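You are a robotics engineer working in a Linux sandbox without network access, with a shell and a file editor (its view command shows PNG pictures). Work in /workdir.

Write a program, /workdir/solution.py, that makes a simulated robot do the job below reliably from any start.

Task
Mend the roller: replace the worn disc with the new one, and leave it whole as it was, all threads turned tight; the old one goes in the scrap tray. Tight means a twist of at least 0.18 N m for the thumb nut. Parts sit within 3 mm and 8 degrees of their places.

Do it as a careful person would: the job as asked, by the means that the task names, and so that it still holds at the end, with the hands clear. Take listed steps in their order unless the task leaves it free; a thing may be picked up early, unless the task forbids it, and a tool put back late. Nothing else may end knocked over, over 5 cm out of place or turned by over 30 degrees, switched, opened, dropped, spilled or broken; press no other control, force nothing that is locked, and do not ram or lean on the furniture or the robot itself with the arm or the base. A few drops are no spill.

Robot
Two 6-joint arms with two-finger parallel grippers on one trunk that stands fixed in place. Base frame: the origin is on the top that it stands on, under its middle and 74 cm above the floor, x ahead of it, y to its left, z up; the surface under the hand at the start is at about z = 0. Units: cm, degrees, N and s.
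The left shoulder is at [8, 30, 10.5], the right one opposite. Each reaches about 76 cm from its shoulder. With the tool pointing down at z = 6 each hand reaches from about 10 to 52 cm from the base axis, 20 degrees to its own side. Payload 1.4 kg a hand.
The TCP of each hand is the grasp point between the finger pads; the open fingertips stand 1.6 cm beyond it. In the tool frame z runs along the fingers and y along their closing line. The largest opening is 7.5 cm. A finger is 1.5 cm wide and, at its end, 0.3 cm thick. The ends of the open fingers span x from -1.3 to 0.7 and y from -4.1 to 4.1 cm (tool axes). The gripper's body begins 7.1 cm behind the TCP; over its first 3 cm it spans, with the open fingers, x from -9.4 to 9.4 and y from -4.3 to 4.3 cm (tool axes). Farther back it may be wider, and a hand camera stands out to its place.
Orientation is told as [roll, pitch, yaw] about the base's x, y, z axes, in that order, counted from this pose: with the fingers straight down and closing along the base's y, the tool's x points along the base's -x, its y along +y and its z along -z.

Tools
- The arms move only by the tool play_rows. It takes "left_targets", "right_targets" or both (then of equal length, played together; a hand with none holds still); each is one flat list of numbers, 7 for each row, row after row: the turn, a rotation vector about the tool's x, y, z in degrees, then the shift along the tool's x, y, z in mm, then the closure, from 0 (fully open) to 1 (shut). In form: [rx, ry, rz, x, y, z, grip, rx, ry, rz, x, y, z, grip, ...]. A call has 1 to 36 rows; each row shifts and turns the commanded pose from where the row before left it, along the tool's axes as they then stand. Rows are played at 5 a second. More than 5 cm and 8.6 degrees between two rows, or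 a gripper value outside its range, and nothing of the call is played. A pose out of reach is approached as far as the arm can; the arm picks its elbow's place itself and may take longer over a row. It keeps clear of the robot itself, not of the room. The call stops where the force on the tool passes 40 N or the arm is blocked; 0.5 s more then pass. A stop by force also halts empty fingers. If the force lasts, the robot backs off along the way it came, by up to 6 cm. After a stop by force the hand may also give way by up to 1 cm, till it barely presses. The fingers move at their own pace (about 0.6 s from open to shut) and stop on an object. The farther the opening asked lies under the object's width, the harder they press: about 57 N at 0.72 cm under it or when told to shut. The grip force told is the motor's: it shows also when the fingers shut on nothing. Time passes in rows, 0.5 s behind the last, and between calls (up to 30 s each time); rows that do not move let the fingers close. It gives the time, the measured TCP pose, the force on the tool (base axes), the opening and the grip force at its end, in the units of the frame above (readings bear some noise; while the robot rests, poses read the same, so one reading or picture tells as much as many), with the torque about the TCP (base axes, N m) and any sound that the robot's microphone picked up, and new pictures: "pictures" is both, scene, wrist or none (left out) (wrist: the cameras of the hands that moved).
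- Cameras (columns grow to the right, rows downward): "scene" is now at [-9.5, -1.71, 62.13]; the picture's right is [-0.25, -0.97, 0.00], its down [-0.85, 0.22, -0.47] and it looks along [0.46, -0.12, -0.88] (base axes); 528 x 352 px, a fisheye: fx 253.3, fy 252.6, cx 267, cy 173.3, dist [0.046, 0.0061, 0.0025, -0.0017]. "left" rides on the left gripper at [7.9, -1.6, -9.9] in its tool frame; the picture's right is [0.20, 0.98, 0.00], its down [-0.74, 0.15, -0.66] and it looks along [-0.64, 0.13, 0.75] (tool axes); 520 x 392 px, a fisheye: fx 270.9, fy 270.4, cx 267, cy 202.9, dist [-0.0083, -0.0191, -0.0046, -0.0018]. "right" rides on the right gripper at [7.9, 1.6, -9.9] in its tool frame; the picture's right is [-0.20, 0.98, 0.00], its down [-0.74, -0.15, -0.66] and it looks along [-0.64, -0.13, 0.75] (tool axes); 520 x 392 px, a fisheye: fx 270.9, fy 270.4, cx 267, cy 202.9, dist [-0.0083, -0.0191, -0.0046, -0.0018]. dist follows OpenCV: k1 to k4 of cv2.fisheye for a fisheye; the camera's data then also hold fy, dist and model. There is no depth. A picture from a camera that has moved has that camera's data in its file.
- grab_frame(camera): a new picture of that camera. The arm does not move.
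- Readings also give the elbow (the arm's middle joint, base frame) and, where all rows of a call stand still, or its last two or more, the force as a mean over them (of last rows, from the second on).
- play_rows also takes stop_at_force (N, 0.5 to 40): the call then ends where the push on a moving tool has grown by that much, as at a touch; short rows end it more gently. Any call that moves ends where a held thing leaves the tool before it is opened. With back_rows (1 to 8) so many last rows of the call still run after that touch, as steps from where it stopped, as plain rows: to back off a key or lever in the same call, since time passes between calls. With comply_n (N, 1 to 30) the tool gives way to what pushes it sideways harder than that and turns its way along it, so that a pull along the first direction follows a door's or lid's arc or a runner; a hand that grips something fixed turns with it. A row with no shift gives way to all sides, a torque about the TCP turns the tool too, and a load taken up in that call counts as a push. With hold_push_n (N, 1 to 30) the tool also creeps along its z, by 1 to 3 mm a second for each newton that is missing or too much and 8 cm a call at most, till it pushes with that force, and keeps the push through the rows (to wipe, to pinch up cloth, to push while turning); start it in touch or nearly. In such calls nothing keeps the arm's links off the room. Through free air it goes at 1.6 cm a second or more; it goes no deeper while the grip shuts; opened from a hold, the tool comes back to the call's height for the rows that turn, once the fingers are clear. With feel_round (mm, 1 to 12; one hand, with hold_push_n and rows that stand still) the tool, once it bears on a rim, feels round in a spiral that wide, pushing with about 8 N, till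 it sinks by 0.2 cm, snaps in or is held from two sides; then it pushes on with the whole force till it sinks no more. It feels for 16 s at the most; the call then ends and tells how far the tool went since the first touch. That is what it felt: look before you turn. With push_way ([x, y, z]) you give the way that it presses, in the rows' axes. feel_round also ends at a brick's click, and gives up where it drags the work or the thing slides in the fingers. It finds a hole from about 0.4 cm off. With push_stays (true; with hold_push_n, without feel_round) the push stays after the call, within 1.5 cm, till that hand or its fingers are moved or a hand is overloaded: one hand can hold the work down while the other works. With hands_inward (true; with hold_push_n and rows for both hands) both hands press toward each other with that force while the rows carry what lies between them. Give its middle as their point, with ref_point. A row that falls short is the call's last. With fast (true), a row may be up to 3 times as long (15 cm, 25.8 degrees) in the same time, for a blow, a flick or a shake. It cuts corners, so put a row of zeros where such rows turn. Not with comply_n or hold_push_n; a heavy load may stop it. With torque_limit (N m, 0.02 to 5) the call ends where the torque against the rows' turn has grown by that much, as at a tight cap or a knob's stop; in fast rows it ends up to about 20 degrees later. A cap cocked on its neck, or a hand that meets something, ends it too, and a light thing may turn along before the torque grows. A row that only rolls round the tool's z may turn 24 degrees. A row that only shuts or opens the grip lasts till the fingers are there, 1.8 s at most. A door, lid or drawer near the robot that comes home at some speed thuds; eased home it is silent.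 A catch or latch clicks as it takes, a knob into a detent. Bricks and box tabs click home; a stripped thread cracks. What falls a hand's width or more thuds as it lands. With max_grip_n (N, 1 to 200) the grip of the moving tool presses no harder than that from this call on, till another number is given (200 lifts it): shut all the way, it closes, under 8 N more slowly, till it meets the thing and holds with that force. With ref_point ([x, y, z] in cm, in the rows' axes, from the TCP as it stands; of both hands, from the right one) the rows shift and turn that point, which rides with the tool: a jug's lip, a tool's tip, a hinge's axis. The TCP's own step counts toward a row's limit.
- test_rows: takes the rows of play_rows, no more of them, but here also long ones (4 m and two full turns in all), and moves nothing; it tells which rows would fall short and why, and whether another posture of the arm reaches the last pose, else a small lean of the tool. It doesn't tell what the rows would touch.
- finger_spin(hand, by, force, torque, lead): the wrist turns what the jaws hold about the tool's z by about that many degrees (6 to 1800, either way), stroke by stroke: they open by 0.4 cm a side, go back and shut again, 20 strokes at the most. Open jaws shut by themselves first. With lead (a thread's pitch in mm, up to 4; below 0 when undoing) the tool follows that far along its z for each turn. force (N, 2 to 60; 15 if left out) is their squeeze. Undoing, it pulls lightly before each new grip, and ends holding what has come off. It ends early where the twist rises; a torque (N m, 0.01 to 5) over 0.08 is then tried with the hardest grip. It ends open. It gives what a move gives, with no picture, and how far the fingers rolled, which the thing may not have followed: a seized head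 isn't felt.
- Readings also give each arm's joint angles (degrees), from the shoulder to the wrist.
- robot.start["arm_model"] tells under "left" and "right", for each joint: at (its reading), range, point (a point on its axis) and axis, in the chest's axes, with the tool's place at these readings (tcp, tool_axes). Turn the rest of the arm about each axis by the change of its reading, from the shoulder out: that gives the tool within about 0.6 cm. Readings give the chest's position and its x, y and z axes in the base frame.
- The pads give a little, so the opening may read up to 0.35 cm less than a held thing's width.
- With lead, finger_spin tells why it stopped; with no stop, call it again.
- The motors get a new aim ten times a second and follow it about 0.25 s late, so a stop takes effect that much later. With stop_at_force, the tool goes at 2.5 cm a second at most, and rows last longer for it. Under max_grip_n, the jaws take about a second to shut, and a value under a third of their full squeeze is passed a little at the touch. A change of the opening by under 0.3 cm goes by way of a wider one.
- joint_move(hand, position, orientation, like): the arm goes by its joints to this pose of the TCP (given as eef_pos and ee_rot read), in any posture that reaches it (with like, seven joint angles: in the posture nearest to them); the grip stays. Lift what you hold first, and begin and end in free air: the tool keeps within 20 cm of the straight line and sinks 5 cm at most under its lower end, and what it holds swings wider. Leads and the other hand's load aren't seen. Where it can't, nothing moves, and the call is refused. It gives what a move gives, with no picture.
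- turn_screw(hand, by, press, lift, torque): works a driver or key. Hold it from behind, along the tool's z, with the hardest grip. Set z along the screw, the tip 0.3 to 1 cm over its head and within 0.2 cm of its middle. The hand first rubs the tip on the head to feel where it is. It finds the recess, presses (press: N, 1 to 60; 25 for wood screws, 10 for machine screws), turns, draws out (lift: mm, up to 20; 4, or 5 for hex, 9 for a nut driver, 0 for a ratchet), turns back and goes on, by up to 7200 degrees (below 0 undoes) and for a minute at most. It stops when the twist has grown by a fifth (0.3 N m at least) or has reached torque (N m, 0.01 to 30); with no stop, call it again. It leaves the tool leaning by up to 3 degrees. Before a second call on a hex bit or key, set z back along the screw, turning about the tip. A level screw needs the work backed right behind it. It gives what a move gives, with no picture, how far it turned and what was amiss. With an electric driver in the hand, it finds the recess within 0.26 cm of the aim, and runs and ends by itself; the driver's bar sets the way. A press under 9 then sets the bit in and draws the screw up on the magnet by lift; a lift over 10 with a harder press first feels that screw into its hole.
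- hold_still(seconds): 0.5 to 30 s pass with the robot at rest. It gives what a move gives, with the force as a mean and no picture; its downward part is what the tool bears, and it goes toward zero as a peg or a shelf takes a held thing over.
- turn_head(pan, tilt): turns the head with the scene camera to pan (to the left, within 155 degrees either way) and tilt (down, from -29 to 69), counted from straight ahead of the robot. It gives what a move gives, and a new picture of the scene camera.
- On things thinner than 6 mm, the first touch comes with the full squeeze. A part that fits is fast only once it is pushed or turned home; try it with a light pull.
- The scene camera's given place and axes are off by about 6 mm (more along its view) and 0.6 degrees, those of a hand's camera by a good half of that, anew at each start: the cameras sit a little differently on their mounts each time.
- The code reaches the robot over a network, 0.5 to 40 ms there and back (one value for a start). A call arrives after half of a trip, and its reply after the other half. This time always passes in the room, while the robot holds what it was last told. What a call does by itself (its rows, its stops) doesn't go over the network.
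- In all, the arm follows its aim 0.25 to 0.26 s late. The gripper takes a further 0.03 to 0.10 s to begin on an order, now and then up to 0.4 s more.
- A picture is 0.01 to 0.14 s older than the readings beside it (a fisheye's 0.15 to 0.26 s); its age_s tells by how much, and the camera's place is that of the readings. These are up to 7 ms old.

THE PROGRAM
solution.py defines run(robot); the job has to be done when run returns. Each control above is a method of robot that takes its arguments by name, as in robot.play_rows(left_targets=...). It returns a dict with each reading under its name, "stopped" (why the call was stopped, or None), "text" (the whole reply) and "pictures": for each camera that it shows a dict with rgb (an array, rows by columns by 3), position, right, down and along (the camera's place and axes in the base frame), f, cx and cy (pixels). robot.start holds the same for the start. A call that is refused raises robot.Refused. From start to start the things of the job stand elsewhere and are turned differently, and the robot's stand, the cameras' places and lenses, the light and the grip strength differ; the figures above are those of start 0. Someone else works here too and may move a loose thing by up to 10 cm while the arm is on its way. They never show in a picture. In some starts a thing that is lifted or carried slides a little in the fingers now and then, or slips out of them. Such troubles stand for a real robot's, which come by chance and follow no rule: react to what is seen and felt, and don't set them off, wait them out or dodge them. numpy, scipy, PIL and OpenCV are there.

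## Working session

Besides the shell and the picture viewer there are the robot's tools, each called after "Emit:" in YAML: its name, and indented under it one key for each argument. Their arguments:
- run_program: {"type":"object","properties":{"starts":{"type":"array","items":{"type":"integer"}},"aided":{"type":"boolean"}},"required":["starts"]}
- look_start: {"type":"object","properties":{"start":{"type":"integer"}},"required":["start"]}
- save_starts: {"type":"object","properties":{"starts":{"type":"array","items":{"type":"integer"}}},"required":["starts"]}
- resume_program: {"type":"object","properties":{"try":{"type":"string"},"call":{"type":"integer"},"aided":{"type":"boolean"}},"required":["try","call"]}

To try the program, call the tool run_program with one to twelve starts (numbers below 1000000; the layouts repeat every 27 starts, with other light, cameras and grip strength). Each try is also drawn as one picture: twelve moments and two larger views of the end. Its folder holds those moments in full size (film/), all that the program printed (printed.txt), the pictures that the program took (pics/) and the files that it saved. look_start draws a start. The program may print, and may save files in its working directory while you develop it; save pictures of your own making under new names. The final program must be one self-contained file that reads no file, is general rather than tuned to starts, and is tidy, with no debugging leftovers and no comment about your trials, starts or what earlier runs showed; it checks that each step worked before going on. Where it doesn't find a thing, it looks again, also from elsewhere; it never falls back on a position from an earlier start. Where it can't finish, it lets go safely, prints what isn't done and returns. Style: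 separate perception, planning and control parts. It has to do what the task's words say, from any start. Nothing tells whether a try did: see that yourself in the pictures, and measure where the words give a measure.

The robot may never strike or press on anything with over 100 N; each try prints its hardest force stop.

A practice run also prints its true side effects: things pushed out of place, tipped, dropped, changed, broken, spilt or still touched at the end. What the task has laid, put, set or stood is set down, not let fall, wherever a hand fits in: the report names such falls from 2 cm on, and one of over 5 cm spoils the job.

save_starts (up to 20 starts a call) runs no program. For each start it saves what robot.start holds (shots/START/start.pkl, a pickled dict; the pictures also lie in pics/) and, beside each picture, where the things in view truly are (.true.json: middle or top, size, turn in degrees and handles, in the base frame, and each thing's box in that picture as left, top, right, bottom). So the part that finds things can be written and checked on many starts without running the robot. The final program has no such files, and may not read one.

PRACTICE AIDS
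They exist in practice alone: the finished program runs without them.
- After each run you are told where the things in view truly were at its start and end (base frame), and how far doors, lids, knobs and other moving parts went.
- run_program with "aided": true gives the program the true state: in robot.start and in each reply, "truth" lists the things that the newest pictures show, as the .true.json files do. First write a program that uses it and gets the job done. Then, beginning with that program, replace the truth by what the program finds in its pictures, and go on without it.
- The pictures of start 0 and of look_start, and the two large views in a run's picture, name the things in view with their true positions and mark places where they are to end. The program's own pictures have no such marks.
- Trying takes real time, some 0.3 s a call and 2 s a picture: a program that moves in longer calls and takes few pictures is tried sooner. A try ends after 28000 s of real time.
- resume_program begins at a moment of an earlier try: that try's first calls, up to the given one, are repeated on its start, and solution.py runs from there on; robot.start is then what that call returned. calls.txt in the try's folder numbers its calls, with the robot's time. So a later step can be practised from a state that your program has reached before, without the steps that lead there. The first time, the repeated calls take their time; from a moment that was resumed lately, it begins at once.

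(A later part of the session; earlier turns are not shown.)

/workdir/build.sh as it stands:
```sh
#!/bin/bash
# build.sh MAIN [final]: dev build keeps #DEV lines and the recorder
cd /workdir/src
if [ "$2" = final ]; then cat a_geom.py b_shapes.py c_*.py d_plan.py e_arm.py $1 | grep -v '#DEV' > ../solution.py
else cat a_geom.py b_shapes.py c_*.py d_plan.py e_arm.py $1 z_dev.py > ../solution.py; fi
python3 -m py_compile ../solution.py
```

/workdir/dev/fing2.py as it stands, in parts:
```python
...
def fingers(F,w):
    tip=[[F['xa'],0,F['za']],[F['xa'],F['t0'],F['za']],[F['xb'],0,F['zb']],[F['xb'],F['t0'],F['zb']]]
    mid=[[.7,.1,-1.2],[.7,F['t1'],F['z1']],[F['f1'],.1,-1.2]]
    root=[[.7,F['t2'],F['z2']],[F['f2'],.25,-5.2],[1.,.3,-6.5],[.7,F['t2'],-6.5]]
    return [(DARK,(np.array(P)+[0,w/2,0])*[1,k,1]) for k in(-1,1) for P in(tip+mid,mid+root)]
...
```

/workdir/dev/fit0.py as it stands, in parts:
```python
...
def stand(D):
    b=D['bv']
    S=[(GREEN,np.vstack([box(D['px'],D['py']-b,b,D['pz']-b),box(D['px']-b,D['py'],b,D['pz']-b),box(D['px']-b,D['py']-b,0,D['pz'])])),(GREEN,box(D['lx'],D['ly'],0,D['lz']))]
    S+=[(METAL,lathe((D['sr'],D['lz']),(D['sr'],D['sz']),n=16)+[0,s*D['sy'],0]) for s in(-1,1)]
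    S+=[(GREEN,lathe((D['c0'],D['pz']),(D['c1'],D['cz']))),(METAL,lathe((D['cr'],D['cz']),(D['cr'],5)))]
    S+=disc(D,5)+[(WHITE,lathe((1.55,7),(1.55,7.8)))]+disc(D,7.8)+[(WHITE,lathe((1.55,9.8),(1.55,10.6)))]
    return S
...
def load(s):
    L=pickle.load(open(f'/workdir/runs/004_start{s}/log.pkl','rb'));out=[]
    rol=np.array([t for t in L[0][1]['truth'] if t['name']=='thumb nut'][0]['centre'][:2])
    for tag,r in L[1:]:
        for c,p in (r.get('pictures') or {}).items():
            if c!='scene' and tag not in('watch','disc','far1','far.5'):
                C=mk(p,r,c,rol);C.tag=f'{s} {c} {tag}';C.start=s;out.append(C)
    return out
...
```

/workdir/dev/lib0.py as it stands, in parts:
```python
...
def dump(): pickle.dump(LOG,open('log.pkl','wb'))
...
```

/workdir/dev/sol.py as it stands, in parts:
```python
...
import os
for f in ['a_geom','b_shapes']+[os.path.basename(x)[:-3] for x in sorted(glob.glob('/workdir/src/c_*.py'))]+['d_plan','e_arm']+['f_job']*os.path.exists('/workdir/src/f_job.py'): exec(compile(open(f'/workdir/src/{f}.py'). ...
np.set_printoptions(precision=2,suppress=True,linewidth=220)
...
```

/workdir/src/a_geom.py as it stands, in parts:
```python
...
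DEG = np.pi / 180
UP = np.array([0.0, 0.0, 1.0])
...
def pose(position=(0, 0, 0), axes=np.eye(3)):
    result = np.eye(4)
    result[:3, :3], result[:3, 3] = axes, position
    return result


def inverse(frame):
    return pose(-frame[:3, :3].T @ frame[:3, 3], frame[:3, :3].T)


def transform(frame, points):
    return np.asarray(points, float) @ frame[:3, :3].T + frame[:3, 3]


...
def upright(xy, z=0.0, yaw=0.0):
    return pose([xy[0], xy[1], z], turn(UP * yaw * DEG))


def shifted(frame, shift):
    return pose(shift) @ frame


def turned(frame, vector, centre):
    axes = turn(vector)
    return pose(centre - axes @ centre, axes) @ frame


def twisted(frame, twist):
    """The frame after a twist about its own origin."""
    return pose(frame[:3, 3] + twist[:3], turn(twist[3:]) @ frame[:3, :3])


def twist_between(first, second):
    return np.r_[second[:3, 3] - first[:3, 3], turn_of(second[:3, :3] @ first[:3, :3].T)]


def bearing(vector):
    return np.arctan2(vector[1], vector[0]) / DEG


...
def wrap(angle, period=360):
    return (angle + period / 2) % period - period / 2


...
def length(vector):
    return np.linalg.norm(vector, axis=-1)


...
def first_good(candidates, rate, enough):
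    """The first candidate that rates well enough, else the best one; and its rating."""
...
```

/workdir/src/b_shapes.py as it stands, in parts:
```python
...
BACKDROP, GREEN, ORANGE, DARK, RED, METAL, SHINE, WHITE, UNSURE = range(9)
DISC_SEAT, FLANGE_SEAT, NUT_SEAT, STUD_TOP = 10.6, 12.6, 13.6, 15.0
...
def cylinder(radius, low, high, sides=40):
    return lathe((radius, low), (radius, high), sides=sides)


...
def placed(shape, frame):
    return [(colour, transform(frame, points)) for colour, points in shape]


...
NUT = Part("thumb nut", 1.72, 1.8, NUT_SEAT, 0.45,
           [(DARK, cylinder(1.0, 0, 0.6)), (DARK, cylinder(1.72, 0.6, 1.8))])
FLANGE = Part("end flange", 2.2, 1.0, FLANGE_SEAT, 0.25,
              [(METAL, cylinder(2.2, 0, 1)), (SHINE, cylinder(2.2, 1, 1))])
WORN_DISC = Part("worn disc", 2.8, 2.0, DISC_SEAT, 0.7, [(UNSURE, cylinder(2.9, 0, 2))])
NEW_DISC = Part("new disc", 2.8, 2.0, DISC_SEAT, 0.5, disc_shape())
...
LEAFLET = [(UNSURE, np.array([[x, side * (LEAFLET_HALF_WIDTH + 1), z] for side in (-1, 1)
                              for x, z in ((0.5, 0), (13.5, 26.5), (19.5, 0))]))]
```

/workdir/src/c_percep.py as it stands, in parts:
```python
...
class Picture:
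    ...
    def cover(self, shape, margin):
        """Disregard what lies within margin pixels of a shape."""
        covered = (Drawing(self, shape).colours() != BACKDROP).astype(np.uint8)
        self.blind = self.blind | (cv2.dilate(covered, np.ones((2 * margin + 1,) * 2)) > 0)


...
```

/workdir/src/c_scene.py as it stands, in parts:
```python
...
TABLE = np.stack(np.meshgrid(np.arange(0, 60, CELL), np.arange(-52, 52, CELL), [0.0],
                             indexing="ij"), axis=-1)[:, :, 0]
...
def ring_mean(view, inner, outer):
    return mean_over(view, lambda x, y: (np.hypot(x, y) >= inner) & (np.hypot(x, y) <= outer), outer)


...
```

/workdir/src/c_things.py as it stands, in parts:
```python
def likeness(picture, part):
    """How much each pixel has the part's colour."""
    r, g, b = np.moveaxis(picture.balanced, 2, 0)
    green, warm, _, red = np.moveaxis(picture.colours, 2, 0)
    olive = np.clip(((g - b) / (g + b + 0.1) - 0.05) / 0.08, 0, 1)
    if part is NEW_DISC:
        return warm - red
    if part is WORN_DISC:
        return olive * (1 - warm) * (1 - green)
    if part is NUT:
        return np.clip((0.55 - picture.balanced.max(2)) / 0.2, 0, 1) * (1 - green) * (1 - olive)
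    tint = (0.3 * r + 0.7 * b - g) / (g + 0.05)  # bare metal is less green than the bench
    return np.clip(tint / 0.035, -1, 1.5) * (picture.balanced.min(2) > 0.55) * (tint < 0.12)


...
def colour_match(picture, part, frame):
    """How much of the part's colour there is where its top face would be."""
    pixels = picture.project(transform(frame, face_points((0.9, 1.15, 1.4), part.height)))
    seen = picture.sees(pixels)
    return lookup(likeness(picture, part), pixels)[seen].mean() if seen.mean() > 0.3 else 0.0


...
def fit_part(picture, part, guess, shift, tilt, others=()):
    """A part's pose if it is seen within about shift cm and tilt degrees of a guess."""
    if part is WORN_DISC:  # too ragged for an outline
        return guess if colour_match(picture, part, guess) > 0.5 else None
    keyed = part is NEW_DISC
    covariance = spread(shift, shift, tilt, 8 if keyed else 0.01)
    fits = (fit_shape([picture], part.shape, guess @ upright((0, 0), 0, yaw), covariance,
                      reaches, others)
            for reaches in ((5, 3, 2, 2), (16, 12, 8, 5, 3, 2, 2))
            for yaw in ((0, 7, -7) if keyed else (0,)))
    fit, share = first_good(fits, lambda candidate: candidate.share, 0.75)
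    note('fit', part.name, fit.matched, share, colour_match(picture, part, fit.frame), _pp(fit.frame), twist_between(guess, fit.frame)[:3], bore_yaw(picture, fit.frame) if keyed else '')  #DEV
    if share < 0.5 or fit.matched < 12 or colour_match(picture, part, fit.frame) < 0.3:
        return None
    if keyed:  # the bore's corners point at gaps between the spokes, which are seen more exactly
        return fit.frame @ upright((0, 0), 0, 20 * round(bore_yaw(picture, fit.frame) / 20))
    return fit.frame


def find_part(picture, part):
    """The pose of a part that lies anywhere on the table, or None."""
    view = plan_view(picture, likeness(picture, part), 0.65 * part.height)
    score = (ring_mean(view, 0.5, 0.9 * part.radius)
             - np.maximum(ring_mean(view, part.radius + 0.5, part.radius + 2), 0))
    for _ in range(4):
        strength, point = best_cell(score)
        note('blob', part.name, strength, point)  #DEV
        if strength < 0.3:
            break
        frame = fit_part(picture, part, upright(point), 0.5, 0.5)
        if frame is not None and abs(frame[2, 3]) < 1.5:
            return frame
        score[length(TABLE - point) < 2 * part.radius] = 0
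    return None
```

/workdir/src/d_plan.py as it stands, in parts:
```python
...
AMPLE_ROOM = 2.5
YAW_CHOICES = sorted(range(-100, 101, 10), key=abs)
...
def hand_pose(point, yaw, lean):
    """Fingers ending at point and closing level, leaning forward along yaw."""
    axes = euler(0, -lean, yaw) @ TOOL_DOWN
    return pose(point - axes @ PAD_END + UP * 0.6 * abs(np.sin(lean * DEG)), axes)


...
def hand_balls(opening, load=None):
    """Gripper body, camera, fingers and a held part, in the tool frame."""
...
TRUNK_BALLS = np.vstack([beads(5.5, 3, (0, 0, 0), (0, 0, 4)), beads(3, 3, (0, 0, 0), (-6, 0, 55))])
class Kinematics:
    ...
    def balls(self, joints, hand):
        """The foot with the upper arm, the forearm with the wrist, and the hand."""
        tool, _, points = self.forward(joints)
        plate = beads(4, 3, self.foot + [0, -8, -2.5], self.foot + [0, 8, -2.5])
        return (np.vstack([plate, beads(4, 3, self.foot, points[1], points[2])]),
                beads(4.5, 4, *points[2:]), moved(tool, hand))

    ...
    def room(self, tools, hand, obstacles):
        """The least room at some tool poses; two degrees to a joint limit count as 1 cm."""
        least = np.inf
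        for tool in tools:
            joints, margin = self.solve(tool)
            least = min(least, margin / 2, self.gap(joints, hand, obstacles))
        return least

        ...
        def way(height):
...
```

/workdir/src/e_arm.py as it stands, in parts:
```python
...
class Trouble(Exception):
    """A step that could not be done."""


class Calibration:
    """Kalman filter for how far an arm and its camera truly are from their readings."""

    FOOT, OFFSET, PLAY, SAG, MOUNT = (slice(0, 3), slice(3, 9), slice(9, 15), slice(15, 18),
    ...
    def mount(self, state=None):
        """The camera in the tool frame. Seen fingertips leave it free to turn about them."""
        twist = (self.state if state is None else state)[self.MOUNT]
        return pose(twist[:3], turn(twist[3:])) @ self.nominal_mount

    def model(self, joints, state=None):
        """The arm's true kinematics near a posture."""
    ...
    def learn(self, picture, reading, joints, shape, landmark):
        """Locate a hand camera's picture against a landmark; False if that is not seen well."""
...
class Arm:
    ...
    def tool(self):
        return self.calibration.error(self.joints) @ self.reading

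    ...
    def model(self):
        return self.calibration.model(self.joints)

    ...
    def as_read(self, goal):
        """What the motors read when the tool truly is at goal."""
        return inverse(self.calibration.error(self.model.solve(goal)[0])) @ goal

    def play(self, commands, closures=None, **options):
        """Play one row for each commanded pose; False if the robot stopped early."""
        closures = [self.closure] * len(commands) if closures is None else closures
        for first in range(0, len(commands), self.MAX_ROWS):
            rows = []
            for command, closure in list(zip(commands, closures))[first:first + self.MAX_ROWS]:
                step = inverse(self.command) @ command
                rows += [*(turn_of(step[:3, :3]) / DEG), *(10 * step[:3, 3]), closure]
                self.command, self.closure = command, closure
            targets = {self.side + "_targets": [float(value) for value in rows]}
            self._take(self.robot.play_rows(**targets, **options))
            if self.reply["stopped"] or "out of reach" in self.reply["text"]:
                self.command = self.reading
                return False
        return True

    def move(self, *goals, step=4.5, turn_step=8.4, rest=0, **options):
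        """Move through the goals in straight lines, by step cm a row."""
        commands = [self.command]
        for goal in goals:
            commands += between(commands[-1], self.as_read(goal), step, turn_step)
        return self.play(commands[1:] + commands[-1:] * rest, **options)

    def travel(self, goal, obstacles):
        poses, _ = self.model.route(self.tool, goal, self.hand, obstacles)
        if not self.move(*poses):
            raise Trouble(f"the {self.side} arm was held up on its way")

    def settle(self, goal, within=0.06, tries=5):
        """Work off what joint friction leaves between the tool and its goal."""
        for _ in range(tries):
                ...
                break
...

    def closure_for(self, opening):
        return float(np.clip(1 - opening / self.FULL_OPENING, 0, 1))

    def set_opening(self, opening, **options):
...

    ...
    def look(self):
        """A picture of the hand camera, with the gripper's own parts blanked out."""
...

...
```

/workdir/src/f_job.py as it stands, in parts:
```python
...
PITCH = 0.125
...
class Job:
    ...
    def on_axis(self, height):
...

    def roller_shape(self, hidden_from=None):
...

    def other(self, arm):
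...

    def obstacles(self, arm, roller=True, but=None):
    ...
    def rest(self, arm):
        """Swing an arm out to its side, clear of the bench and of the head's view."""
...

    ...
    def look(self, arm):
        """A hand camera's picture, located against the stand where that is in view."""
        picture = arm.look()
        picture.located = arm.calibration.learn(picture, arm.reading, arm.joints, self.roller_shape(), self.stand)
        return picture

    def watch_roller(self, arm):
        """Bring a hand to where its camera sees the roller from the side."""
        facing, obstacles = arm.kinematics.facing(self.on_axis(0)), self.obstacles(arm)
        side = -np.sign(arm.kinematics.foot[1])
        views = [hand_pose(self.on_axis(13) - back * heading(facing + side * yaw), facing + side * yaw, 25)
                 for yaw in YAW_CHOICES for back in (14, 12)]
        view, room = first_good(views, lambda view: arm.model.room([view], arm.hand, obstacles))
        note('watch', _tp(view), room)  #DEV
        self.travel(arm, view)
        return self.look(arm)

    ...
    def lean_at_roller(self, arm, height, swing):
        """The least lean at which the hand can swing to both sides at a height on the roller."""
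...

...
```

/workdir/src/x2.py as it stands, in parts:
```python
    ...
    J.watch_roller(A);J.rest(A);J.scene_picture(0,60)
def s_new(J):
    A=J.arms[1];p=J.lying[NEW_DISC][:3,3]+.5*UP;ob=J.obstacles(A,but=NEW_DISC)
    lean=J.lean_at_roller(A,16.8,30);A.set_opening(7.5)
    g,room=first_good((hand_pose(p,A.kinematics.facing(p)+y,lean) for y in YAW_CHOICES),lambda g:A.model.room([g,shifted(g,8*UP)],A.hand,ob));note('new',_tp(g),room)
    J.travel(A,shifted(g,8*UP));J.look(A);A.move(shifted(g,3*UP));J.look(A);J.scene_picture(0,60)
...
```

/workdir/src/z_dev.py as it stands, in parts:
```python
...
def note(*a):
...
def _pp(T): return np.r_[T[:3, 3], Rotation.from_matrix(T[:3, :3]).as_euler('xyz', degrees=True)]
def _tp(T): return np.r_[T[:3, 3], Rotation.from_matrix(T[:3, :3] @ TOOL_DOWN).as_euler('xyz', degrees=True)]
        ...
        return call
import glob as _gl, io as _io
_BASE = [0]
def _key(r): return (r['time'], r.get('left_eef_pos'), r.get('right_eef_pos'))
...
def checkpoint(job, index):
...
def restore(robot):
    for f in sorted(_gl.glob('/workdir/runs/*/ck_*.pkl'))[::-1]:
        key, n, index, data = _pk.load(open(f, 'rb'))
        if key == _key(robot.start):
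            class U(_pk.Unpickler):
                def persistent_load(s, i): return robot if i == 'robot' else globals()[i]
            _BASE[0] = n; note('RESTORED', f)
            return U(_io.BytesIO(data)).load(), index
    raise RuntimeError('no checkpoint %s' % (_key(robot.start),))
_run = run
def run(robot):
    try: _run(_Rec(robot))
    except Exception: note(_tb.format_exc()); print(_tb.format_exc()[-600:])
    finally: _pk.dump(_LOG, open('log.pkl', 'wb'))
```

```bash
cd /workdir; python3 - <<'E'
s=open('src/c_things.py').read()
s=s.replace("green, warm, _, red =","green, warm, dark, red =")
s=s.replace("return np.clip((0.55 - picture.balanced.max(2)) / 0.2, 0, 1) * (1 - green) * (1 - olive)","return dark * (1 - green) * (1 - warm) * (1 - olive)")
s=s.replace("if share < 0.5 or fit.matched < 12 or colour_match(picture, part, fit.frame) < 0.3:","if share < 0.55 or fit.matched < 12 or colour_match(picture, part, fit.frame) < 0.2:")
s=s.replace('''def find_part(picture, part):
    """The pose of a part that lies anywhere on the table, or None."""''','''def find_part(picture, part, region):
    """The pose of a part that lies in a region of the table's grid, or None."""''')
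s=s.replace('''    score = (ring_mean(view, 0.5, 0.9 * part.radius)
             - np.maximum(''','''    score = region * (ring_mean(view, 0.5, 0.9 * part.radius)
                      - np.maximum(''')
open('src/c_things.py','w').write(s)

e=open('src/e_arm.py').read()
e=e.replace('''    """A step that could not be done."""
''','''    """A step that could not be done."""


class Slip(Trouble):
    """A part has left the fingers."""
''')
e=e.replace('''            if self.reply["stopped"] or "out of reach" in self.reply["text"]:
                self.command = self.reading
                return False
''','''            stopped = self.reply["stopped"] or "out of reach" in self.reply["text"]
            if stopped:
                self.command = self.reading
            if self.load and self.opening < 0.5:
                part, self.load = self.load, None
                raise Slip(f"the {part.name} slipped out of the fingers")
            if stopped:
                return False
''')
e=e.replace('''            raise Trouble(f"the {self.side} arm was held up on its way")
''','''            raise Trouble(f"the {self.side} arm was held up on its way")
        self.command = twisted(self.command, twist_between(self.command, self.reading) / 2)
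''')
e=e.replace('''    def closure_for(self''','''    def sink(self, goal, step, steer):
        """Go down to goal in steps; True if something bears the tool before it is there."""
        lag = 0.0
        while self.tool[2, 3] > goal[2, 3]:
            before = self.tool
            change = twist_between(before, goal) * [0.7, 0.7, 0, 0.3, 0.3, 0.3] * steer
            self.play([shifted(twisted(self.command, change), -step * UP)])
            sunk = before[2, 3] - self.tool[2, 3]
            lag = 0.0 if sunk > 0.6 * step else lag + step - sunk
            note('sink', twist_between(goal, self.tool)[:3], lag)  #DEV
            if lag > 0.42:
                return True
        return False

    def grasp(self, part, frame):
        """Shut the fingers on a part with the given pose; False if they do not find it."""
        self.set_opening(0, max_grip_n=200)
        if abs(self.opening - 2 * part.radius + 0.15) > 0.45:
            return False
        self.load, self.in_hand = part, inverse(self.tool) @ frame
        self.in_hand[1, 3] = 0
        return True

    def release(self, opening):
        self.load = None
        self.set_opening(opening)

    @property
    def held(self):
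        """The pose of the held part."""
        return self.tool @ self.in_hand

    def holding_at(self, frame):
        """The tool pose that gives the held part a pose."""
        return frame @ inverse(self.in_hand)

    def closure_for(self''')
open('src/e_arm.py','w').write(e)

f=open('src/f_job.py').read()
f=f.replace('''        picture.located = arm.calibration.learn(picture, arm.reading, arm.joints, self.roller_shape(), self.stand)
        return picture
''','''        shape = self.roller_shape()
        if arm.load:
            shape += placed([(UNSURE, cylinder(arm.load.radius + 0.3, -0.4, arm.load.height + 0.3))],
                            inverse(self.stand) @ arm.held)
        picture.located = arm.calibration.learn(picture, arm.reading, arm.joints, shape, self.stand)
        _cam(self, arm, picture)  #DEV
        return picture

    def cover_fixtures(self, picture, own_arm=None):
        """Blank out the robot, the roller and the leaflet, whose print shows the same parts."""
        strings = [TRUNK_BALLS]
        for arm in self.arms:
            strings += arm.model.balls(arm.joints, arm.hand)[:1 if arm is own_arm else 3]
        picture.cover([(DARK, cylinder(r, -r, r, 8) + centre) for *centre, r in np.vstack(strings)], 0)
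        for frame, shape in ((self.stand, self.roller_shape()), (self.leaflet, LEAFLET)):
            if frame is not None:
                picture.cover(placed(shape, frame), 2)
''')
f=f.replace("first_good(views, lambda view: arm.model.room([view], arm.hand, obstacles))","first_good(views, lambda view: arm.model.room([view], arm.hand, obstacles), AMPLE_ROOM)")
f=f.rstrip('\n')+'''

    def sight(self, arm, part):
        """Look for a lying part with the hand camera; how far it is from where it was thought."""
        picture, expected = self.look(arm), self.lying.pop(part)
        self.cover_fixtures(picture, arm)
        frame = None if part is WORN_DISC else fit_part(picture, part, expected, 0.4, 0.5)
        if frame is None:
            frame = find_part(picture, part, length(TABLE - expected[:3, 3]) < 12)
        if frame is None:
            return np.inf
        self.lying[part] = frame
        return length(frame[:2, 3] - expected[:2, 3])

    def pick_up(self, part):
        point = self.lying[part][:3, 3] + part.tip_height * UP
        hand = hand_balls(2 * part.radius + 2)

        def choices():
            for arm in sorted(self.arms, key=lambda arm: length(point + self.on_axis(0) - 2 * arm.kinematics.foot)):
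                lean = self.lean_at_roller(arm, 16, 68) if part is NUT else self.lean_at_roller(arm, 17, 32)
                for yaw in YAW_CHOICES:
                    yield arm, arm.kinematics.facing(point) + yaw, lean

        def grip(yaw, lean, lift=0.0):
            frame = self.lying[part]
            if part is NEW_DISC:
                yaw -= wrap(yaw - bearing(frame[:3, 0]) - 10, 20)
            return hand_pose(frame[:3, 3] + (part.tip_height + lift) * UP, yaw, lean)

        (arm, *way), room = first_good(choices(), lambda c: c[0].model.room(
            [grip(*c[1:]), grip(*c[1:], 7)], hand, self.obstacles(c[0], but=part)), 2)
        note('pick', arm.side, way, room)  #DEV
        self.rest(self.other(arm))
        arm.set_opening(2 * part.radius + 2)
        self.travel(arm, grip(*way, 7))
        note('sight', self.sight(arm, part))  #DEV
        arm.move(grip(*way, 2.8), step=1.5)
        note('sight', self.sight(arm, part))  #DEV
        arm.move(grip(*way, 0.3), step=1)
        note('sight', self.sight(arm, part))  #DEV
        arm.settle(grip(*way), 0.08, 3)
        if not arm.grasp(part, self.lying.pop(part)):
            raise Trouble("missed")
        arm.move(shifted(arm.tool, 6 * UP), step=1.5)
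        arm.lean = way[1]
        return arm

    def measure_load(self, arm):
        picture = self.look(arm)
        frame = fit_part(picture, arm.load, arm.held, 0.15, 0.7, placed(self.roller_shape(), self.stand))
        if frame is not None:
            arm.in_hand = inverse(arm.tool) @ frame
        note('held', _pp(arm.held), 'off axis', transform(inverse(self.stand), arm.held[:3, 3]))  #DEV
        return frame is not None

    def put_on(self, arm):
        part = arm.load
        yaw = arm.kinematics.facing(self.on_axis(0)) + bearing(arm.held[:3, 0]) - bearing(arm.tool[:3, 1]) + 90
        if part is NEW_DISC:
            yaw -= wrap(yaw - bearing(self.stand[:3, 0]), 60)

        def at(height, turn=0):
            return arm.holding_at(upright(self.on_axis(0), height, yaw + turn))

        self.travel(arm, at(STUD_TOP + 1.5))
        arm.move(at(STUD_TOP + 0.9))
        arm.settle(at(STUD_TOP + 0.7), 0.1, 2)
        self.measure_load(arm)
        arm.settle(at(STUD_TOP + 0.5), 0.1, 2)
        touched = arm.sink(at(STUD_TOP - 0.4), 0.15, True)
        self.measure_load(arm)
        if touched:
            arm.play([arm.command] * 3, hold_push_n=6, feel_round=4, push_way=[float(v) for v in -arm.tool[2, :3]])
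            arm.command = arm.reading
            self.measure_load(arm)
        touched = arm.sink(at(part.seat - 0.5), 0.25, False)
        self.measure_load(arm)
        if part is not NUT:
            arm.release(2 * part.radius + 1.5)
            self.mounted.append(part)
            self.look(arm)
            arm.move(at(STUD_TOP + 1.5))

    def screw_down(self, arm):
        facing = arm.kinematics.facing(self.on_axis(0))
        swing, lean = 68, arm.lean
        height = arm.held[2, 3] + NUT.tip_height

        def grip(yaw, lift=0.0):
            return hand_pose(self.on_axis(height + lift), facing + yaw, lean)

        yaw = 0
        arm.load = None
        for stroke in range(25):
            done = arm.move(*[grip(y, -0.3) for y in np.linspace(yaw, -swing, 10)[1:]], fast=True, turn_step=18, torque_limit=0.2)
            note('stroke', stroke, _tp(arm.tool), height)  #DEV
            if not done:
                break
            height = max(height - PITCH * (yaw + swing) / 360, NUT.seat + NUT.tip_height)
            arm.play([arm.as_read(grip(-swing))] * 2, [1.0, arm.closure_for(5)])
            if stroke < 3 or stroke > 13: self.look(arm)
            arm.move(*[grip(yaw) for yaw in np.linspace(-swing, swing, 8)[1:]], fast=True, turn_step=24)
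            arm.set_opening(0, max_grip_n=12)
            yaw = swing
        self.look(arm)


'''
open('src/f_job.py','w').write(f)
z=open('src/z_dev.py').read()
z=z.replace("_run = run\n","""_CAMS = {}
def _cam(J, arm, p): _CAMS[len(_LOG) - 1] = dict(side=arm.side, camera=p.camera, tool=arm.tool, mount=arm.calibration.mount(), opening=arm.opening, load=arm.load and arm.load.name, held=arm.held if arm.load else None, stand=J.stand, located=p.located, mounted=[q.name for q in J.mounted])
_run = run
""").replace("finally: _pk.dump(_LOG, open('log.pkl', 'wb'))","finally: _pk.dump(_LOG, open('log.pkl', 'wb')); _pk.dump(_CAMS, open('cams.pkl', 'wb'))")
open('src/z_dev.py','w').write(z)
x=open('src/x2.py').read()
i=x.index('def s_new')
x=x[:i]+'''def s_new(J): J.put_on(J.pick_up(NEW_DISC))
def s_fl2(J): J.put_on(J.pick_up(FLANGE))
def s_nut2(J): J.A=J.pick_up(NUT);J.put_on(J.A)
def s_screw(J): J.screw_down(J.A)
def s_over(J):
    A=J.A;A.set_opening(5);A.command=A.reading
    f=A.kinematics.facing(J.on_axis(0));g=lambda y:hand_pose(J.on_axis(14.05),f+y,A.lean)
    A.move(g(50));A.settle(g(50));A.set_opening(0,max_grip_n=200)
    for k in range(40):
        A.play([turned(A.command,-UP*2.5*DEG,transform(A.reading@inverse(A.tool),J.on_axis(14.8)))]*3)
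        if k%6==0: J.look(A)
    J.look(A)
def run(robot):
    J,first=restore(robot) if robot.start['time']>0 else (Job(robot),0)
    for i,f in list(enumerate([s_survey,s_unscrew,s_nut,s_flange,s_worn,s_new,s_fl2,s_nut2,s_screw,s_over]))[first:]:
        f(J);checkpoint(J,i+1)
'''
open('src/x2.py','w').write(x)
E
./build.sh "f_job.py x2.py"
```

```text
(no output)
```

Emit:
resume_program:
  try: "006_start0"
  call: 170
  aided: true

```text
start 0: the program ran to its end; ended at 247 s after 0 calls; force stops 0; side effects: none; picture: runs/007_start0/film.png
truly, at the start (base frame, cm): disc middle [26.0, 3.0, 6.0], turned -90.0 degrees; disc middle [26.0, 3.0, 8.8], turned -90.0 degrees; disc middle [15.9, -19.4, 1.0], turned 29.0 degrees; end flange middle [26.0, 3.0, 13.1], turned -90.0 degrees; thumb nut middle [26.0, 3.0, 14.5], turned -90.0 degrees; worn disc middle [26.0, 3.0, 11.6], turned -90.0 degrees; roll scrap top [21.2, 24.8, 0.4], turned -111.0 degrees; scrap tray middle [21.2, 24.8, 1.8], turned -111.0 degrees; roller leaflet middle [47.8, 12.3, 13.3], turned -91.0 degrees
truly, at the end (base frame, cm): disc middle [26.0, 3.0, 6.0], turned -90.0 degrees; disc middle [26.0, 3.0, 8.8], turned -90.0 degrees; nylon spacer middle [26.0, 3.0, 10.2], turned -90.0 degrees; disc middle [15.9, -19.4, 1.0], turned 29.0 degrees; end flange middle [18.8, -8.6, 0.5], turned -111.0 degrees; thumb nut middle [14.6, 9.2, 0.9], turned -129.0 degrees; worn disc middle [21.6, 25.2, 1.4], turned -115.0 degrees; roll scrap top [21.2, 24.8, 0.4], turned -111.0 degrees; scrap tray middle [21.2, 24.8, 1.8], turned -111.0 degrees; roller leaflet middle [47.8, 12.3, 13.3], turned -91.0 degrees
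Traceback (most recent call last):
  File "solution.py", line 1371, in run
    try: _run(_Rec(robot))
         ~~~~^^^^^^^^^^^^^
  File "solution.py", line 1313, in run
    J,first=restore(robot) if robot.start['time']>0 else (Job(robot),0)
            ~~~~~~~^^^^^^^
  File "solution.py", line 1366, in restore
    raise RuntimeError('no checkpoint %s' % (_key(robot.start),))
RuntimeError: no checkpoint (246.9, [24.81, 43.45, 15.72], [25.78, -43.81, 15.73])
```

```bash
cd /workdir; python3 -c "
import pickle;d=pickle.load(open('runs/006_start0/ck_5_call170.pkl','rb'));print(d[:3],len(d[3]))"
```

```text
((246.9, [24.8, 43.45, 15.72], [25.76, -43.81, 15.71]), 170, 5) 21038
```

```bash
cd /workdir; python3 - <<'E'
z=open('src/z_dev.py').read()
z=z.replace("""    for f in sorted(_gl.glob('/workdir/runs/*/ck_*.pkl'))[::-1]:
        key, n, index, data = _pk.load(open(f, 'rb'))
        if key == _key(robot.start):""","""    for f, blob in _CK.items():
        key, n, index, data = _pk.loads(bytes.fromhex(blob))
        if np.abs(np.hstack(key) - np.hstack(_key(robot.start))).max() < 0.3:""").replace("import glob as _gl, io as _io","import io as _io")
open('src/z_dev.py','w').write(z)
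E
cat > build.sh <<'E'
#!/bin/bash
# build.sh MAIN [final | checkpoint files...]: dev build keeps #DEV lines and the recorder
cd /workdir/src
M=$1; shift
if [ "$1" = final ]; then cat a_geom.py b_shapes.py c_*.py d_plan.py e_arm.py $M | grep -v '#DEV' > ../solution.py
else cat a_geom.py b_shapes.py c_*.py d_plan.py e_arm.py $M z_dev.py > ../solution.py
  cd ..; python3 -c "import sys;print('_CK =',{f:open(f,'rb').read().hex() for f in sys.argv[1:]})" "$@" >> solution.py; fi
python3 -m py_compile /workdir/solution.py
E
./build.sh "f_job.py x2.py" runs/006_start0/ck_5_call170.pkl
```

```text
(no output)
```

Emit:
resume_program:
  try: "006_start0"
  call: 170
  aided: true

```text
start 0: the program ran to its end; ended at 352 s after 83 calls; force stops 0; side effects: none; picture: runs/008_start0/film.png
truly, at the start (base frame, cm): disc middle [26.0, 3.0, 6.0], turned -90.0 degrees; disc middle [26.0, 3.0, 8.8], turned -90.0 degrees; disc middle [15.9, -19.4, 1.0], turned 29.0 degrees; end flange middle [26.0, 3.0, 13.1], turned -90.0 degrees; thumb nut middle [26.0, 3.0, 14.5], turned -90.0 degrees; worn disc middle [26.0, 3.0, 11.6], turned -90.0 degrees; roll scrap top [21.2, 24.8, 0.4], turned -111.0 degrees; scrap tray middle [21.2, 24.8, 1.8], turned -111.0 degrees; roller leaflet middle [47.8, 12.3, 13.3], turned -91.0 degrees
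truly, at the end (base frame, cm): disc middle [26.0, 3.0, 6.0], turned -90.0 degrees; nylon spacer middle [26.0, 3.0, 7.4], turned -90.0 degrees; disc middle [26.0, 3.0, 8.8], turned -90.0 degrees; nylon spacer middle [26.0, 3.1, 10.2], turned -90.0 degrees; disc middle [26.0, 3.0, 11.6], turned -32.0 degrees; end flange middle [26.1, 3.0, 13.1], turned -115.0 degrees; thumb nut middle [14.6, 9.2, 0.9], turned -129.0 degrees; worn disc middle [21.6, 25.2, 1.4], turned -115.0 degrees; scrap tray middle [21.2, 24.8, 1.8], turned -111.0 degrees; roller leaflet middle [47.8, 12.3, 13.3], turned -91.0 degrees
   [-1.72,  0.  ,  1.8 ],
       [-1.7 , -0.27,  1.8 ],
       [-1.64, -0.53,  1.8 ],
       [-1.53, -0.78,  1.8 ],
       [-1.39, -1.01,  1.8 ],
       [-1.22, -1.22,  1.8 ],
       [-1.01, -1.39,  1.8 ],
       [-0.78, -1.53,  1.8 ],
       [-0.53, -1.64,  1.8 ],
       [-0.27, -1.7 ,  1.8 ],
       [-0.  , -1.72,  1.8 ],
       [ 0.27, -1.7 ,  1.8 ],
       [ 0.53, -1.64,  1.8 ],
       [ 0.78, -1.53,  1.8 ],
       [ 1.01, -1.39,  1.8 ],
       [ 1.22, -1.22,  1.8 ],
       [ 1.39, -1.01,  1.8 ],
       [ 1.53, -0.78,  1.8 ],
       [ 1.64, -0.53,  1.8 ],
       [ 1.7 , -0.27,  1.8 ]]))])
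```

```bash
cd /workdir; grep -v -E 'register|route' runs/008_start0/notes.txt | sed 's/  */ /g; s/\. play_r//' | cut -c1-150 | head -175 | grep -v '^ \[' | awk '!/ [lr] t[0-9]/ || (NR>22 && NR<75)'
```

```text
[0] RESTORED runs/006_start0/ck_5_call170.pkl
[0] pick right [np.float64(139.84314541703202), 15] 2.40
[4] TRUTH disc [15.9, -19.4, 1.0] 29.00 0
[4] TRUTH end flange [18.8, -8.6, 0.5] -111.00 0
[4] TRUTH thumb nut [14.6, 9.2, 0.9] -129.00 0
[4] TRUTH worn disc [21.6, 25.2, 1.4] -115.00 0
[4] TRUTH scrap tray [21.2, 24.8, 1.8] -111.00 0
[4] TRUTH roller leaflet [47.8, 12.3, 13.3] -91.00 0
[4] fit new disc 170 0.89 1.00 [ 15.19 -18.83 0.02 -0.04 0.21 118.45] [-0.19 0.03 0.02] 0.93
[4] sight 0.20
[6] fit new disc 203 0.90 1.00 [ 15.14 -18.8 0.03 -0.12 0.17 118.41] [-0.05 0.03 0.01] 0.68
[6] sight 0.06
[8] fit new disc 225 0.91 1.00 [ 15.14 -18.81 0.01 -0.16 0.11 118.41] [ 0. -0.01 -0.02] -0.32
[8] sight 0.01
[9]  r t260 [16.67, -19.41, 2.32] [0.0, -13.3, 151.0] F [-0.3, -0.7, 0.3] T [-0.02, 0.02, 0.01] w 7.51 0.20
[10]  r t261 [16.55, -19.37, 2.23] [-0.1, -13.6, 151.0] F [0.61, -0.02, 1.33] T [-0.01, 0.06, 0.02] w 5.47 56.70
[11]  r t263 [16.47, -19.52, 7.84] [0.1, -13.6, 151.0] F [0.5, -0.4, -1.4] T [-0.03, -0.01, 0.02] w 5.47 56.80
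[12]  r t265 [26.26, 2.77, 18.78] [-1.5, -15.2, 92.4] F [-1.6, -2.7, -2.1] T [0.0, -0.02, 0.06] w 5.47 57.30
[13]  r t266 [26.51, 2.96, 18.54] [-1.7, -15.0, 91.8] F [-0.9, -0.4, -0.7] T [-0.02, -0.03, 0.03] w 5.47 56.70
[14]  r t266 [26.46, 2.94, 17.98] [-1.7, -14.6, 92.0] F [1.4, 2.9, 1.5] T [-0.01, 0.05, -0.02] w 5.47 56.50
[15]  r t267 [26.54, 2.88, 17.93] [-1.7, -14.6, 91.5] F [0.8, 0.6, -0.3] T [0.02, 0.0, 0.02] w 5.47 57.20
[16]  r t268 [26.54, 2.88, 17.93] [-1.7, -14.6, 91.5] F [0.35, 0.51, -0.34] T [0.01, 0.01, 0.0] w 5.47 57.20
[16] TRUTH disc [26.0, 3.1, 16.3] -30.00 0
[16] fit new disc 107 0.66 1.00 [25.43 3.65 15.38 0. 0.7 59.29] [-0. 0.07 0.05] 2.10
[16] held [25.43 3.65 15.38 0. 0.7 59.29] off axis [-0.05 0.11 15.38]
[17]  r t269 [26.55, 2.83, 17.95] [-1.6, -14.5, 91.5] F [0.2, -0.7, -1.9] T [0.0, -0.02, 0.02] w 5.47 56.50
[18]  r t270 [26.57, 2.73, 18.29] [-2.3, -15.4, 91.6] F [1.9, 2.4, 1.8] T [0.02, 0.0, 0.02] w 5.47 56.90
[19]  r t271 [26.55, 2.7, 18.18] [-2.3, -15.4, 91.6] F [-0.4, 1.5, 0.9] T [-0.01, 0.01, 0.0] w 5.47 56.90
[19] sink [-0.03 -0.06 1.06] 0.00
[20]  r t271 [26.54, 2.73, 18.01] [-2.3, -15.4, 91.6] F [0.0, 0.2, 0.9] T [-0.01, 0.02, 0.04] w 5.47 57.00
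[20] sink [-0.04 -0.04 0.89] 0.00
[21]  r t272 [26.54, 2.74, 17.8] [-2.3, -15.3, 91.6] F [0.3, 1.2, -0.1] T [-0.01, 0.0, 0.02] w 5.47 56.70
[21] sink [-0.04 -0.03 0.68] 0.00
[22]  r t273 [26.55, 2.69, 17.75] [-2.1, -15.2, 91.5] F [-1.7, -2.5, -1.8] T [0.03, 0.0, -0.02] w 5.47 56.70
[22] sink [-0.03 -0.08 0.63] 0.10
[23]  r t274 [26.56, 2.71, 17.75] [-2.1, -15.1, 91.5] F [-0.9, -0.5, -0.1] T [-0.01, -0.01, 0.0] w 5.47 57.00
[23] sink [-0.02 -0.06 0.63] 0.25
[24]  r t274 [26.58, 2.75, 17.67] [-2.1, -15.1, 91.5] F [-0.6, -0.9, -0.9] T [0.0, 0.01, 0.02] w 5.47 57.10
[24] sink [ 0.01 -0.03 0.55] 0.32
[25]  r t275 [26.65, 2.89, 17.65] [-2.2, -15.4, 91.6] F [-0.6, -0.3, -0.5] T [0.02, 0.02, -0.01] w 5.47 56.90
[25] sink [0.08 0.11 0.53] 0.45
[26]  r t276 [26.65, 2.89, 17.64] [-2.2, -15.4, 91.6] F [-0.09, -0.67, -0.16] T [-0.03, 0.01, 0.0] w 5.47 56.70
[26] TRUTH disc [26.0, 3.1, 16.1] -30.00 1
[26] fit new disc 113 0.66 1.00 [25.53 3.7 15.12 -0.07 -0.26 59.36] [-0.01 0. 0.01] 0.79
[26] held [25.53 3.7 15.12 -0.07 -0.26 59.36] off axis [ 0.05 0.16 15.12]
[27]  r t296 [26.68, 2.77, 13.05] [-1.6, -17.2, 91.2] F [-1.35, -0.34, 5.84] T [-0.12, -0.01, 0.01] w 5.47 56.90 the right tool went since the first t
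[28]  r t297 [26.68, 2.77, 13.05] [-1.6, -17.2, 91.2] F [-2.31, -0.74, 7.18] T [-0.08, -0.05, 0.06] w 5.47 56.80
[28] TRUTH disc [26.0, 3.0, 11.6] -30.00 2
[28] fit new disc 75 0.74 0.88 [25.51 3.57 10.66 1.59 -1.27 59.26] [ 0.02 -0.02 0.02] -2.22
[28] held [25.51 3.57 10.66 1.59 -1.27 59.26] off axis [ 0.03 0.03 10.66]
[29]  r t298 [26.67, 2.78, 13.04] [-1.6, -17.2, 91.3] F [-2.4, -0.4, 8.6] T [-0.12, 0.01, 0.02] w 5.47 56.90
[29] sink [ 0.05 -0.03 0.54] 0.24
[30]  r t299 [26.67, 2.78, 13.03] [-1.7, -17.3, 91.3] F [-1.3, 0.1, 10.9] T [-0.14, 0.03, 0.02] w 5.47 57.00
[30] sink [ 0.05 -0.04 0.53] 0.47
[31]  r t300 [26.67, 2.78, 13.03] [-1.6, -17.3, 91.3] F [-2.01, 0.04, 11.21] T [-0.14, 0.05, -0.01] w 5.47 56.80
[31] fit new disc 75 0.75 0.88 [25.52 3.59 10.63 1.5 -1.36 59.26] [ 0. 0.02 -0.02] -2.65
[31] held [25.52 3.59 10.63 1.5 -1.36 59.26] off axis [ 0.04 0.05 10.63]
[32]  r t301 [27.16, 2.89, 10.85] [-1.4, -15.2, 91.3] F [-0.67, 0.18, 3.41] T [-0.02, 0.02, 0.0] w 7.07 0.00
[33]  r t302 [27.18, 2.91, 10.85] [-1.4, -15.3, 91.3] F [0.32, 0.94, 0.52] T [0.01, 0.02, -0.05] w 7.07 0.00
[33] TRUTH disc [26.0, 3.0, 11.6] -30.00 0
[34]  r t303 [27.21, 2.9, 17.2] [-2.7, -13.9, 91.8] F [-1.2, -2.1, -1.1] T [0.05, -0.03, -0.01] w 7.07 0.00
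[34] CHECKPOINT 6 call 204
[34] pick right [np.float64(61.18958979204647), 15] 4.40
[35]  l t304 [24.8, 43.48, 15.88] [-1.4, -13.5, 36.0] F [1.1, 1.4, 1.2] T [0.02, 0.0, -0.01] w 7.51 0.10
[36]  r t304 [27.21, 2.89, 17.23] [-2.6, -14.0, 91.8] F [0.15, 0.33, 0.13] T [-0.03, -0.01, 0.02] w 6.39 0.00
[37]  r t306 [20.12, -8.78, 7.73] [-3.0, -14.1, 64.3] F [1.2, 1.4, -0.1] T [-0.04, -0.01, 0.01] w 6.39 0.10
[38] TRUTH disc [26.0, 3.0, 11.6] -31.00 0
[38] fit end flange 120 0.89 0.72 [18.09 -7.99 0.01 -0.03 -0.01 0. ] [0.08 0.14 0.01] 
[38] sight 0.16
[40] fit end flange 135 0.87 1.00 [18.06 -8. 0.04 0.01 0. 0. ] [-0.03 -0.01 0.03] 
[40] sight 0.03
[42] fit end flange 153 0.94 1.27 [18.03 -8.03 0.07 -0.26 0.09 -0. ] [-0.03 -0.03 0.03] 
[42] sight 0.05
[52] TRUTH end flange [26.1, 3.0, 16.2] -114.00 0
[52] fit end flange 100 0.90 0.40 [25.57 3.54 15.76 0.09 0.51 -1.83] [0.01 0.01 0.09] 
[52] held [25.57 3.54 15.76 0.09 0.51 -1.83] off axis [ 0.09 0. 15.76]
[55] sink [-0.03 -0.04 0.93] 0.15
[56] sink [-0.01 -0.03 0.76] 0.00
[57] sink [ 0.05 -0.01 0.36] 0.00
[58] sink [-0.02 0.02 0.32] 0.11
[59] sink [-0.04 0.01 0.16] 0.00
[60] sink [-0.02 0.01 0.02] 0.00
[61] sink [-0.06 -0.02 -0.16] 0.00
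[62] TRUTH end flange [26.1, 2.9, 14.9] -115.00 0
[62] fit end flange 102 0.92 0.37 [25.52 3.44 14.47 0.18 0.4 -1.9 ] [-0. -0.02 0.02] 
[62] held [25.52 3.44 14.47 0.18 0.4 -1.9 ] off axis [ 0.04 -0.1 14.47]
[63] sink [-0.01 -0.04 2.19] 0.00
[64] sink [ 0.02 -0.05 1.94] 0.00
[65] sink [ 0.01 -0.09 1.61] 0.00
[66] sink [ 0.01 -0.04 1.39] 0.00
[67] sink [-0.01 -0.05 1.03] 0.00
[68] sink [-0.07 0.02 0.81] 0.00
[69] sink [ 0.01 -0.03 0.62] 0.00
[70] sink [-0.02 -0.03 0.6 ] 0.23
[71] sink [ 0. -0.07 0.6 ] 0.48
[72] TRUTH disc [26.0, 3.0, 11.6] -32.00 0
[72] TRUTH end flange [26.1, 3.0, 13.1] -115.00 1
[72] fit end flange 103 0.96 0.39 [25.51 3.45 12.73 0.4 0.34 -1.96] [-0.02 -0.01 0.02] 
[72] held [25.51 3.45 12.73 0.4 0.34 -1.96] off axis [ 0.03 -0.09 12.73]
[74] TRUTH end flange [26.0, 3.0, 13.1] -115.00 0
[75] CHECKPOINT 7 call 245
[75] pick left [np.float64(-28.10092872158141), 40] 2.23
[79] TRUTH end flange [26.1, 3.0, 13.1] -115.00 0
[79] fit thumb nut 59 0.69 1.00 [14.02 9.96 0.1 -0.1 -0.04 0. ] [-0.01 -0. 0.1 ] 
[79] sight 0.01
[81] fit thumb nut 60 0.65 1.00 [13.96 9.94 0.09 -0.14 -0. 0. ] [-0.06 -0.03 -0.01] 
[81] sight 0.07
[83] fit thumb nut 36 0.51 0.97 [13.85 9.99 0.08 -0.13 0.06 0. ] [-0.11 0.05 -0. ] 
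[83] blob thumb nut 0.75 [15. 9.5 0. ]
[83] fit thumb nut 38 0.54 0.97 [13.92 9.97 0.07 0.02 -0.02 -0. ] [-1.08 0.47 0.07] 
[83] blob thumb nut 0.73 [11.75 11. 0. ]
[83] fit thumb nut 28 0.35 0.93 [12.55 10.64 0.36 -0.04 0.12 -0. ] [ 0.8 -0.36 0.36] 
[83] blob thumb nut 0.40 [3.25 4.75 0. ]
[83] fit thumb nut 0 0.00 0.29 [3.25 4.75 0. 0. 0. 0. ] [0. 0. 0.] 
[83] blob thumb nut 0.33 [11.25 20.25 0. ]
[83] fit thumb nut 10 0.11 0.00 [11.55 20.21 0.76 -0.01 0.02 -0. ] [ 0.3 -0.04 0.76] 
[83] sight inf
[83] Traceback (most recent call last):
 File "solution.py", line 1371, in run
 try: _run(_Rec(robot))
 ~~~~^^^^^^^^^^^^^
```

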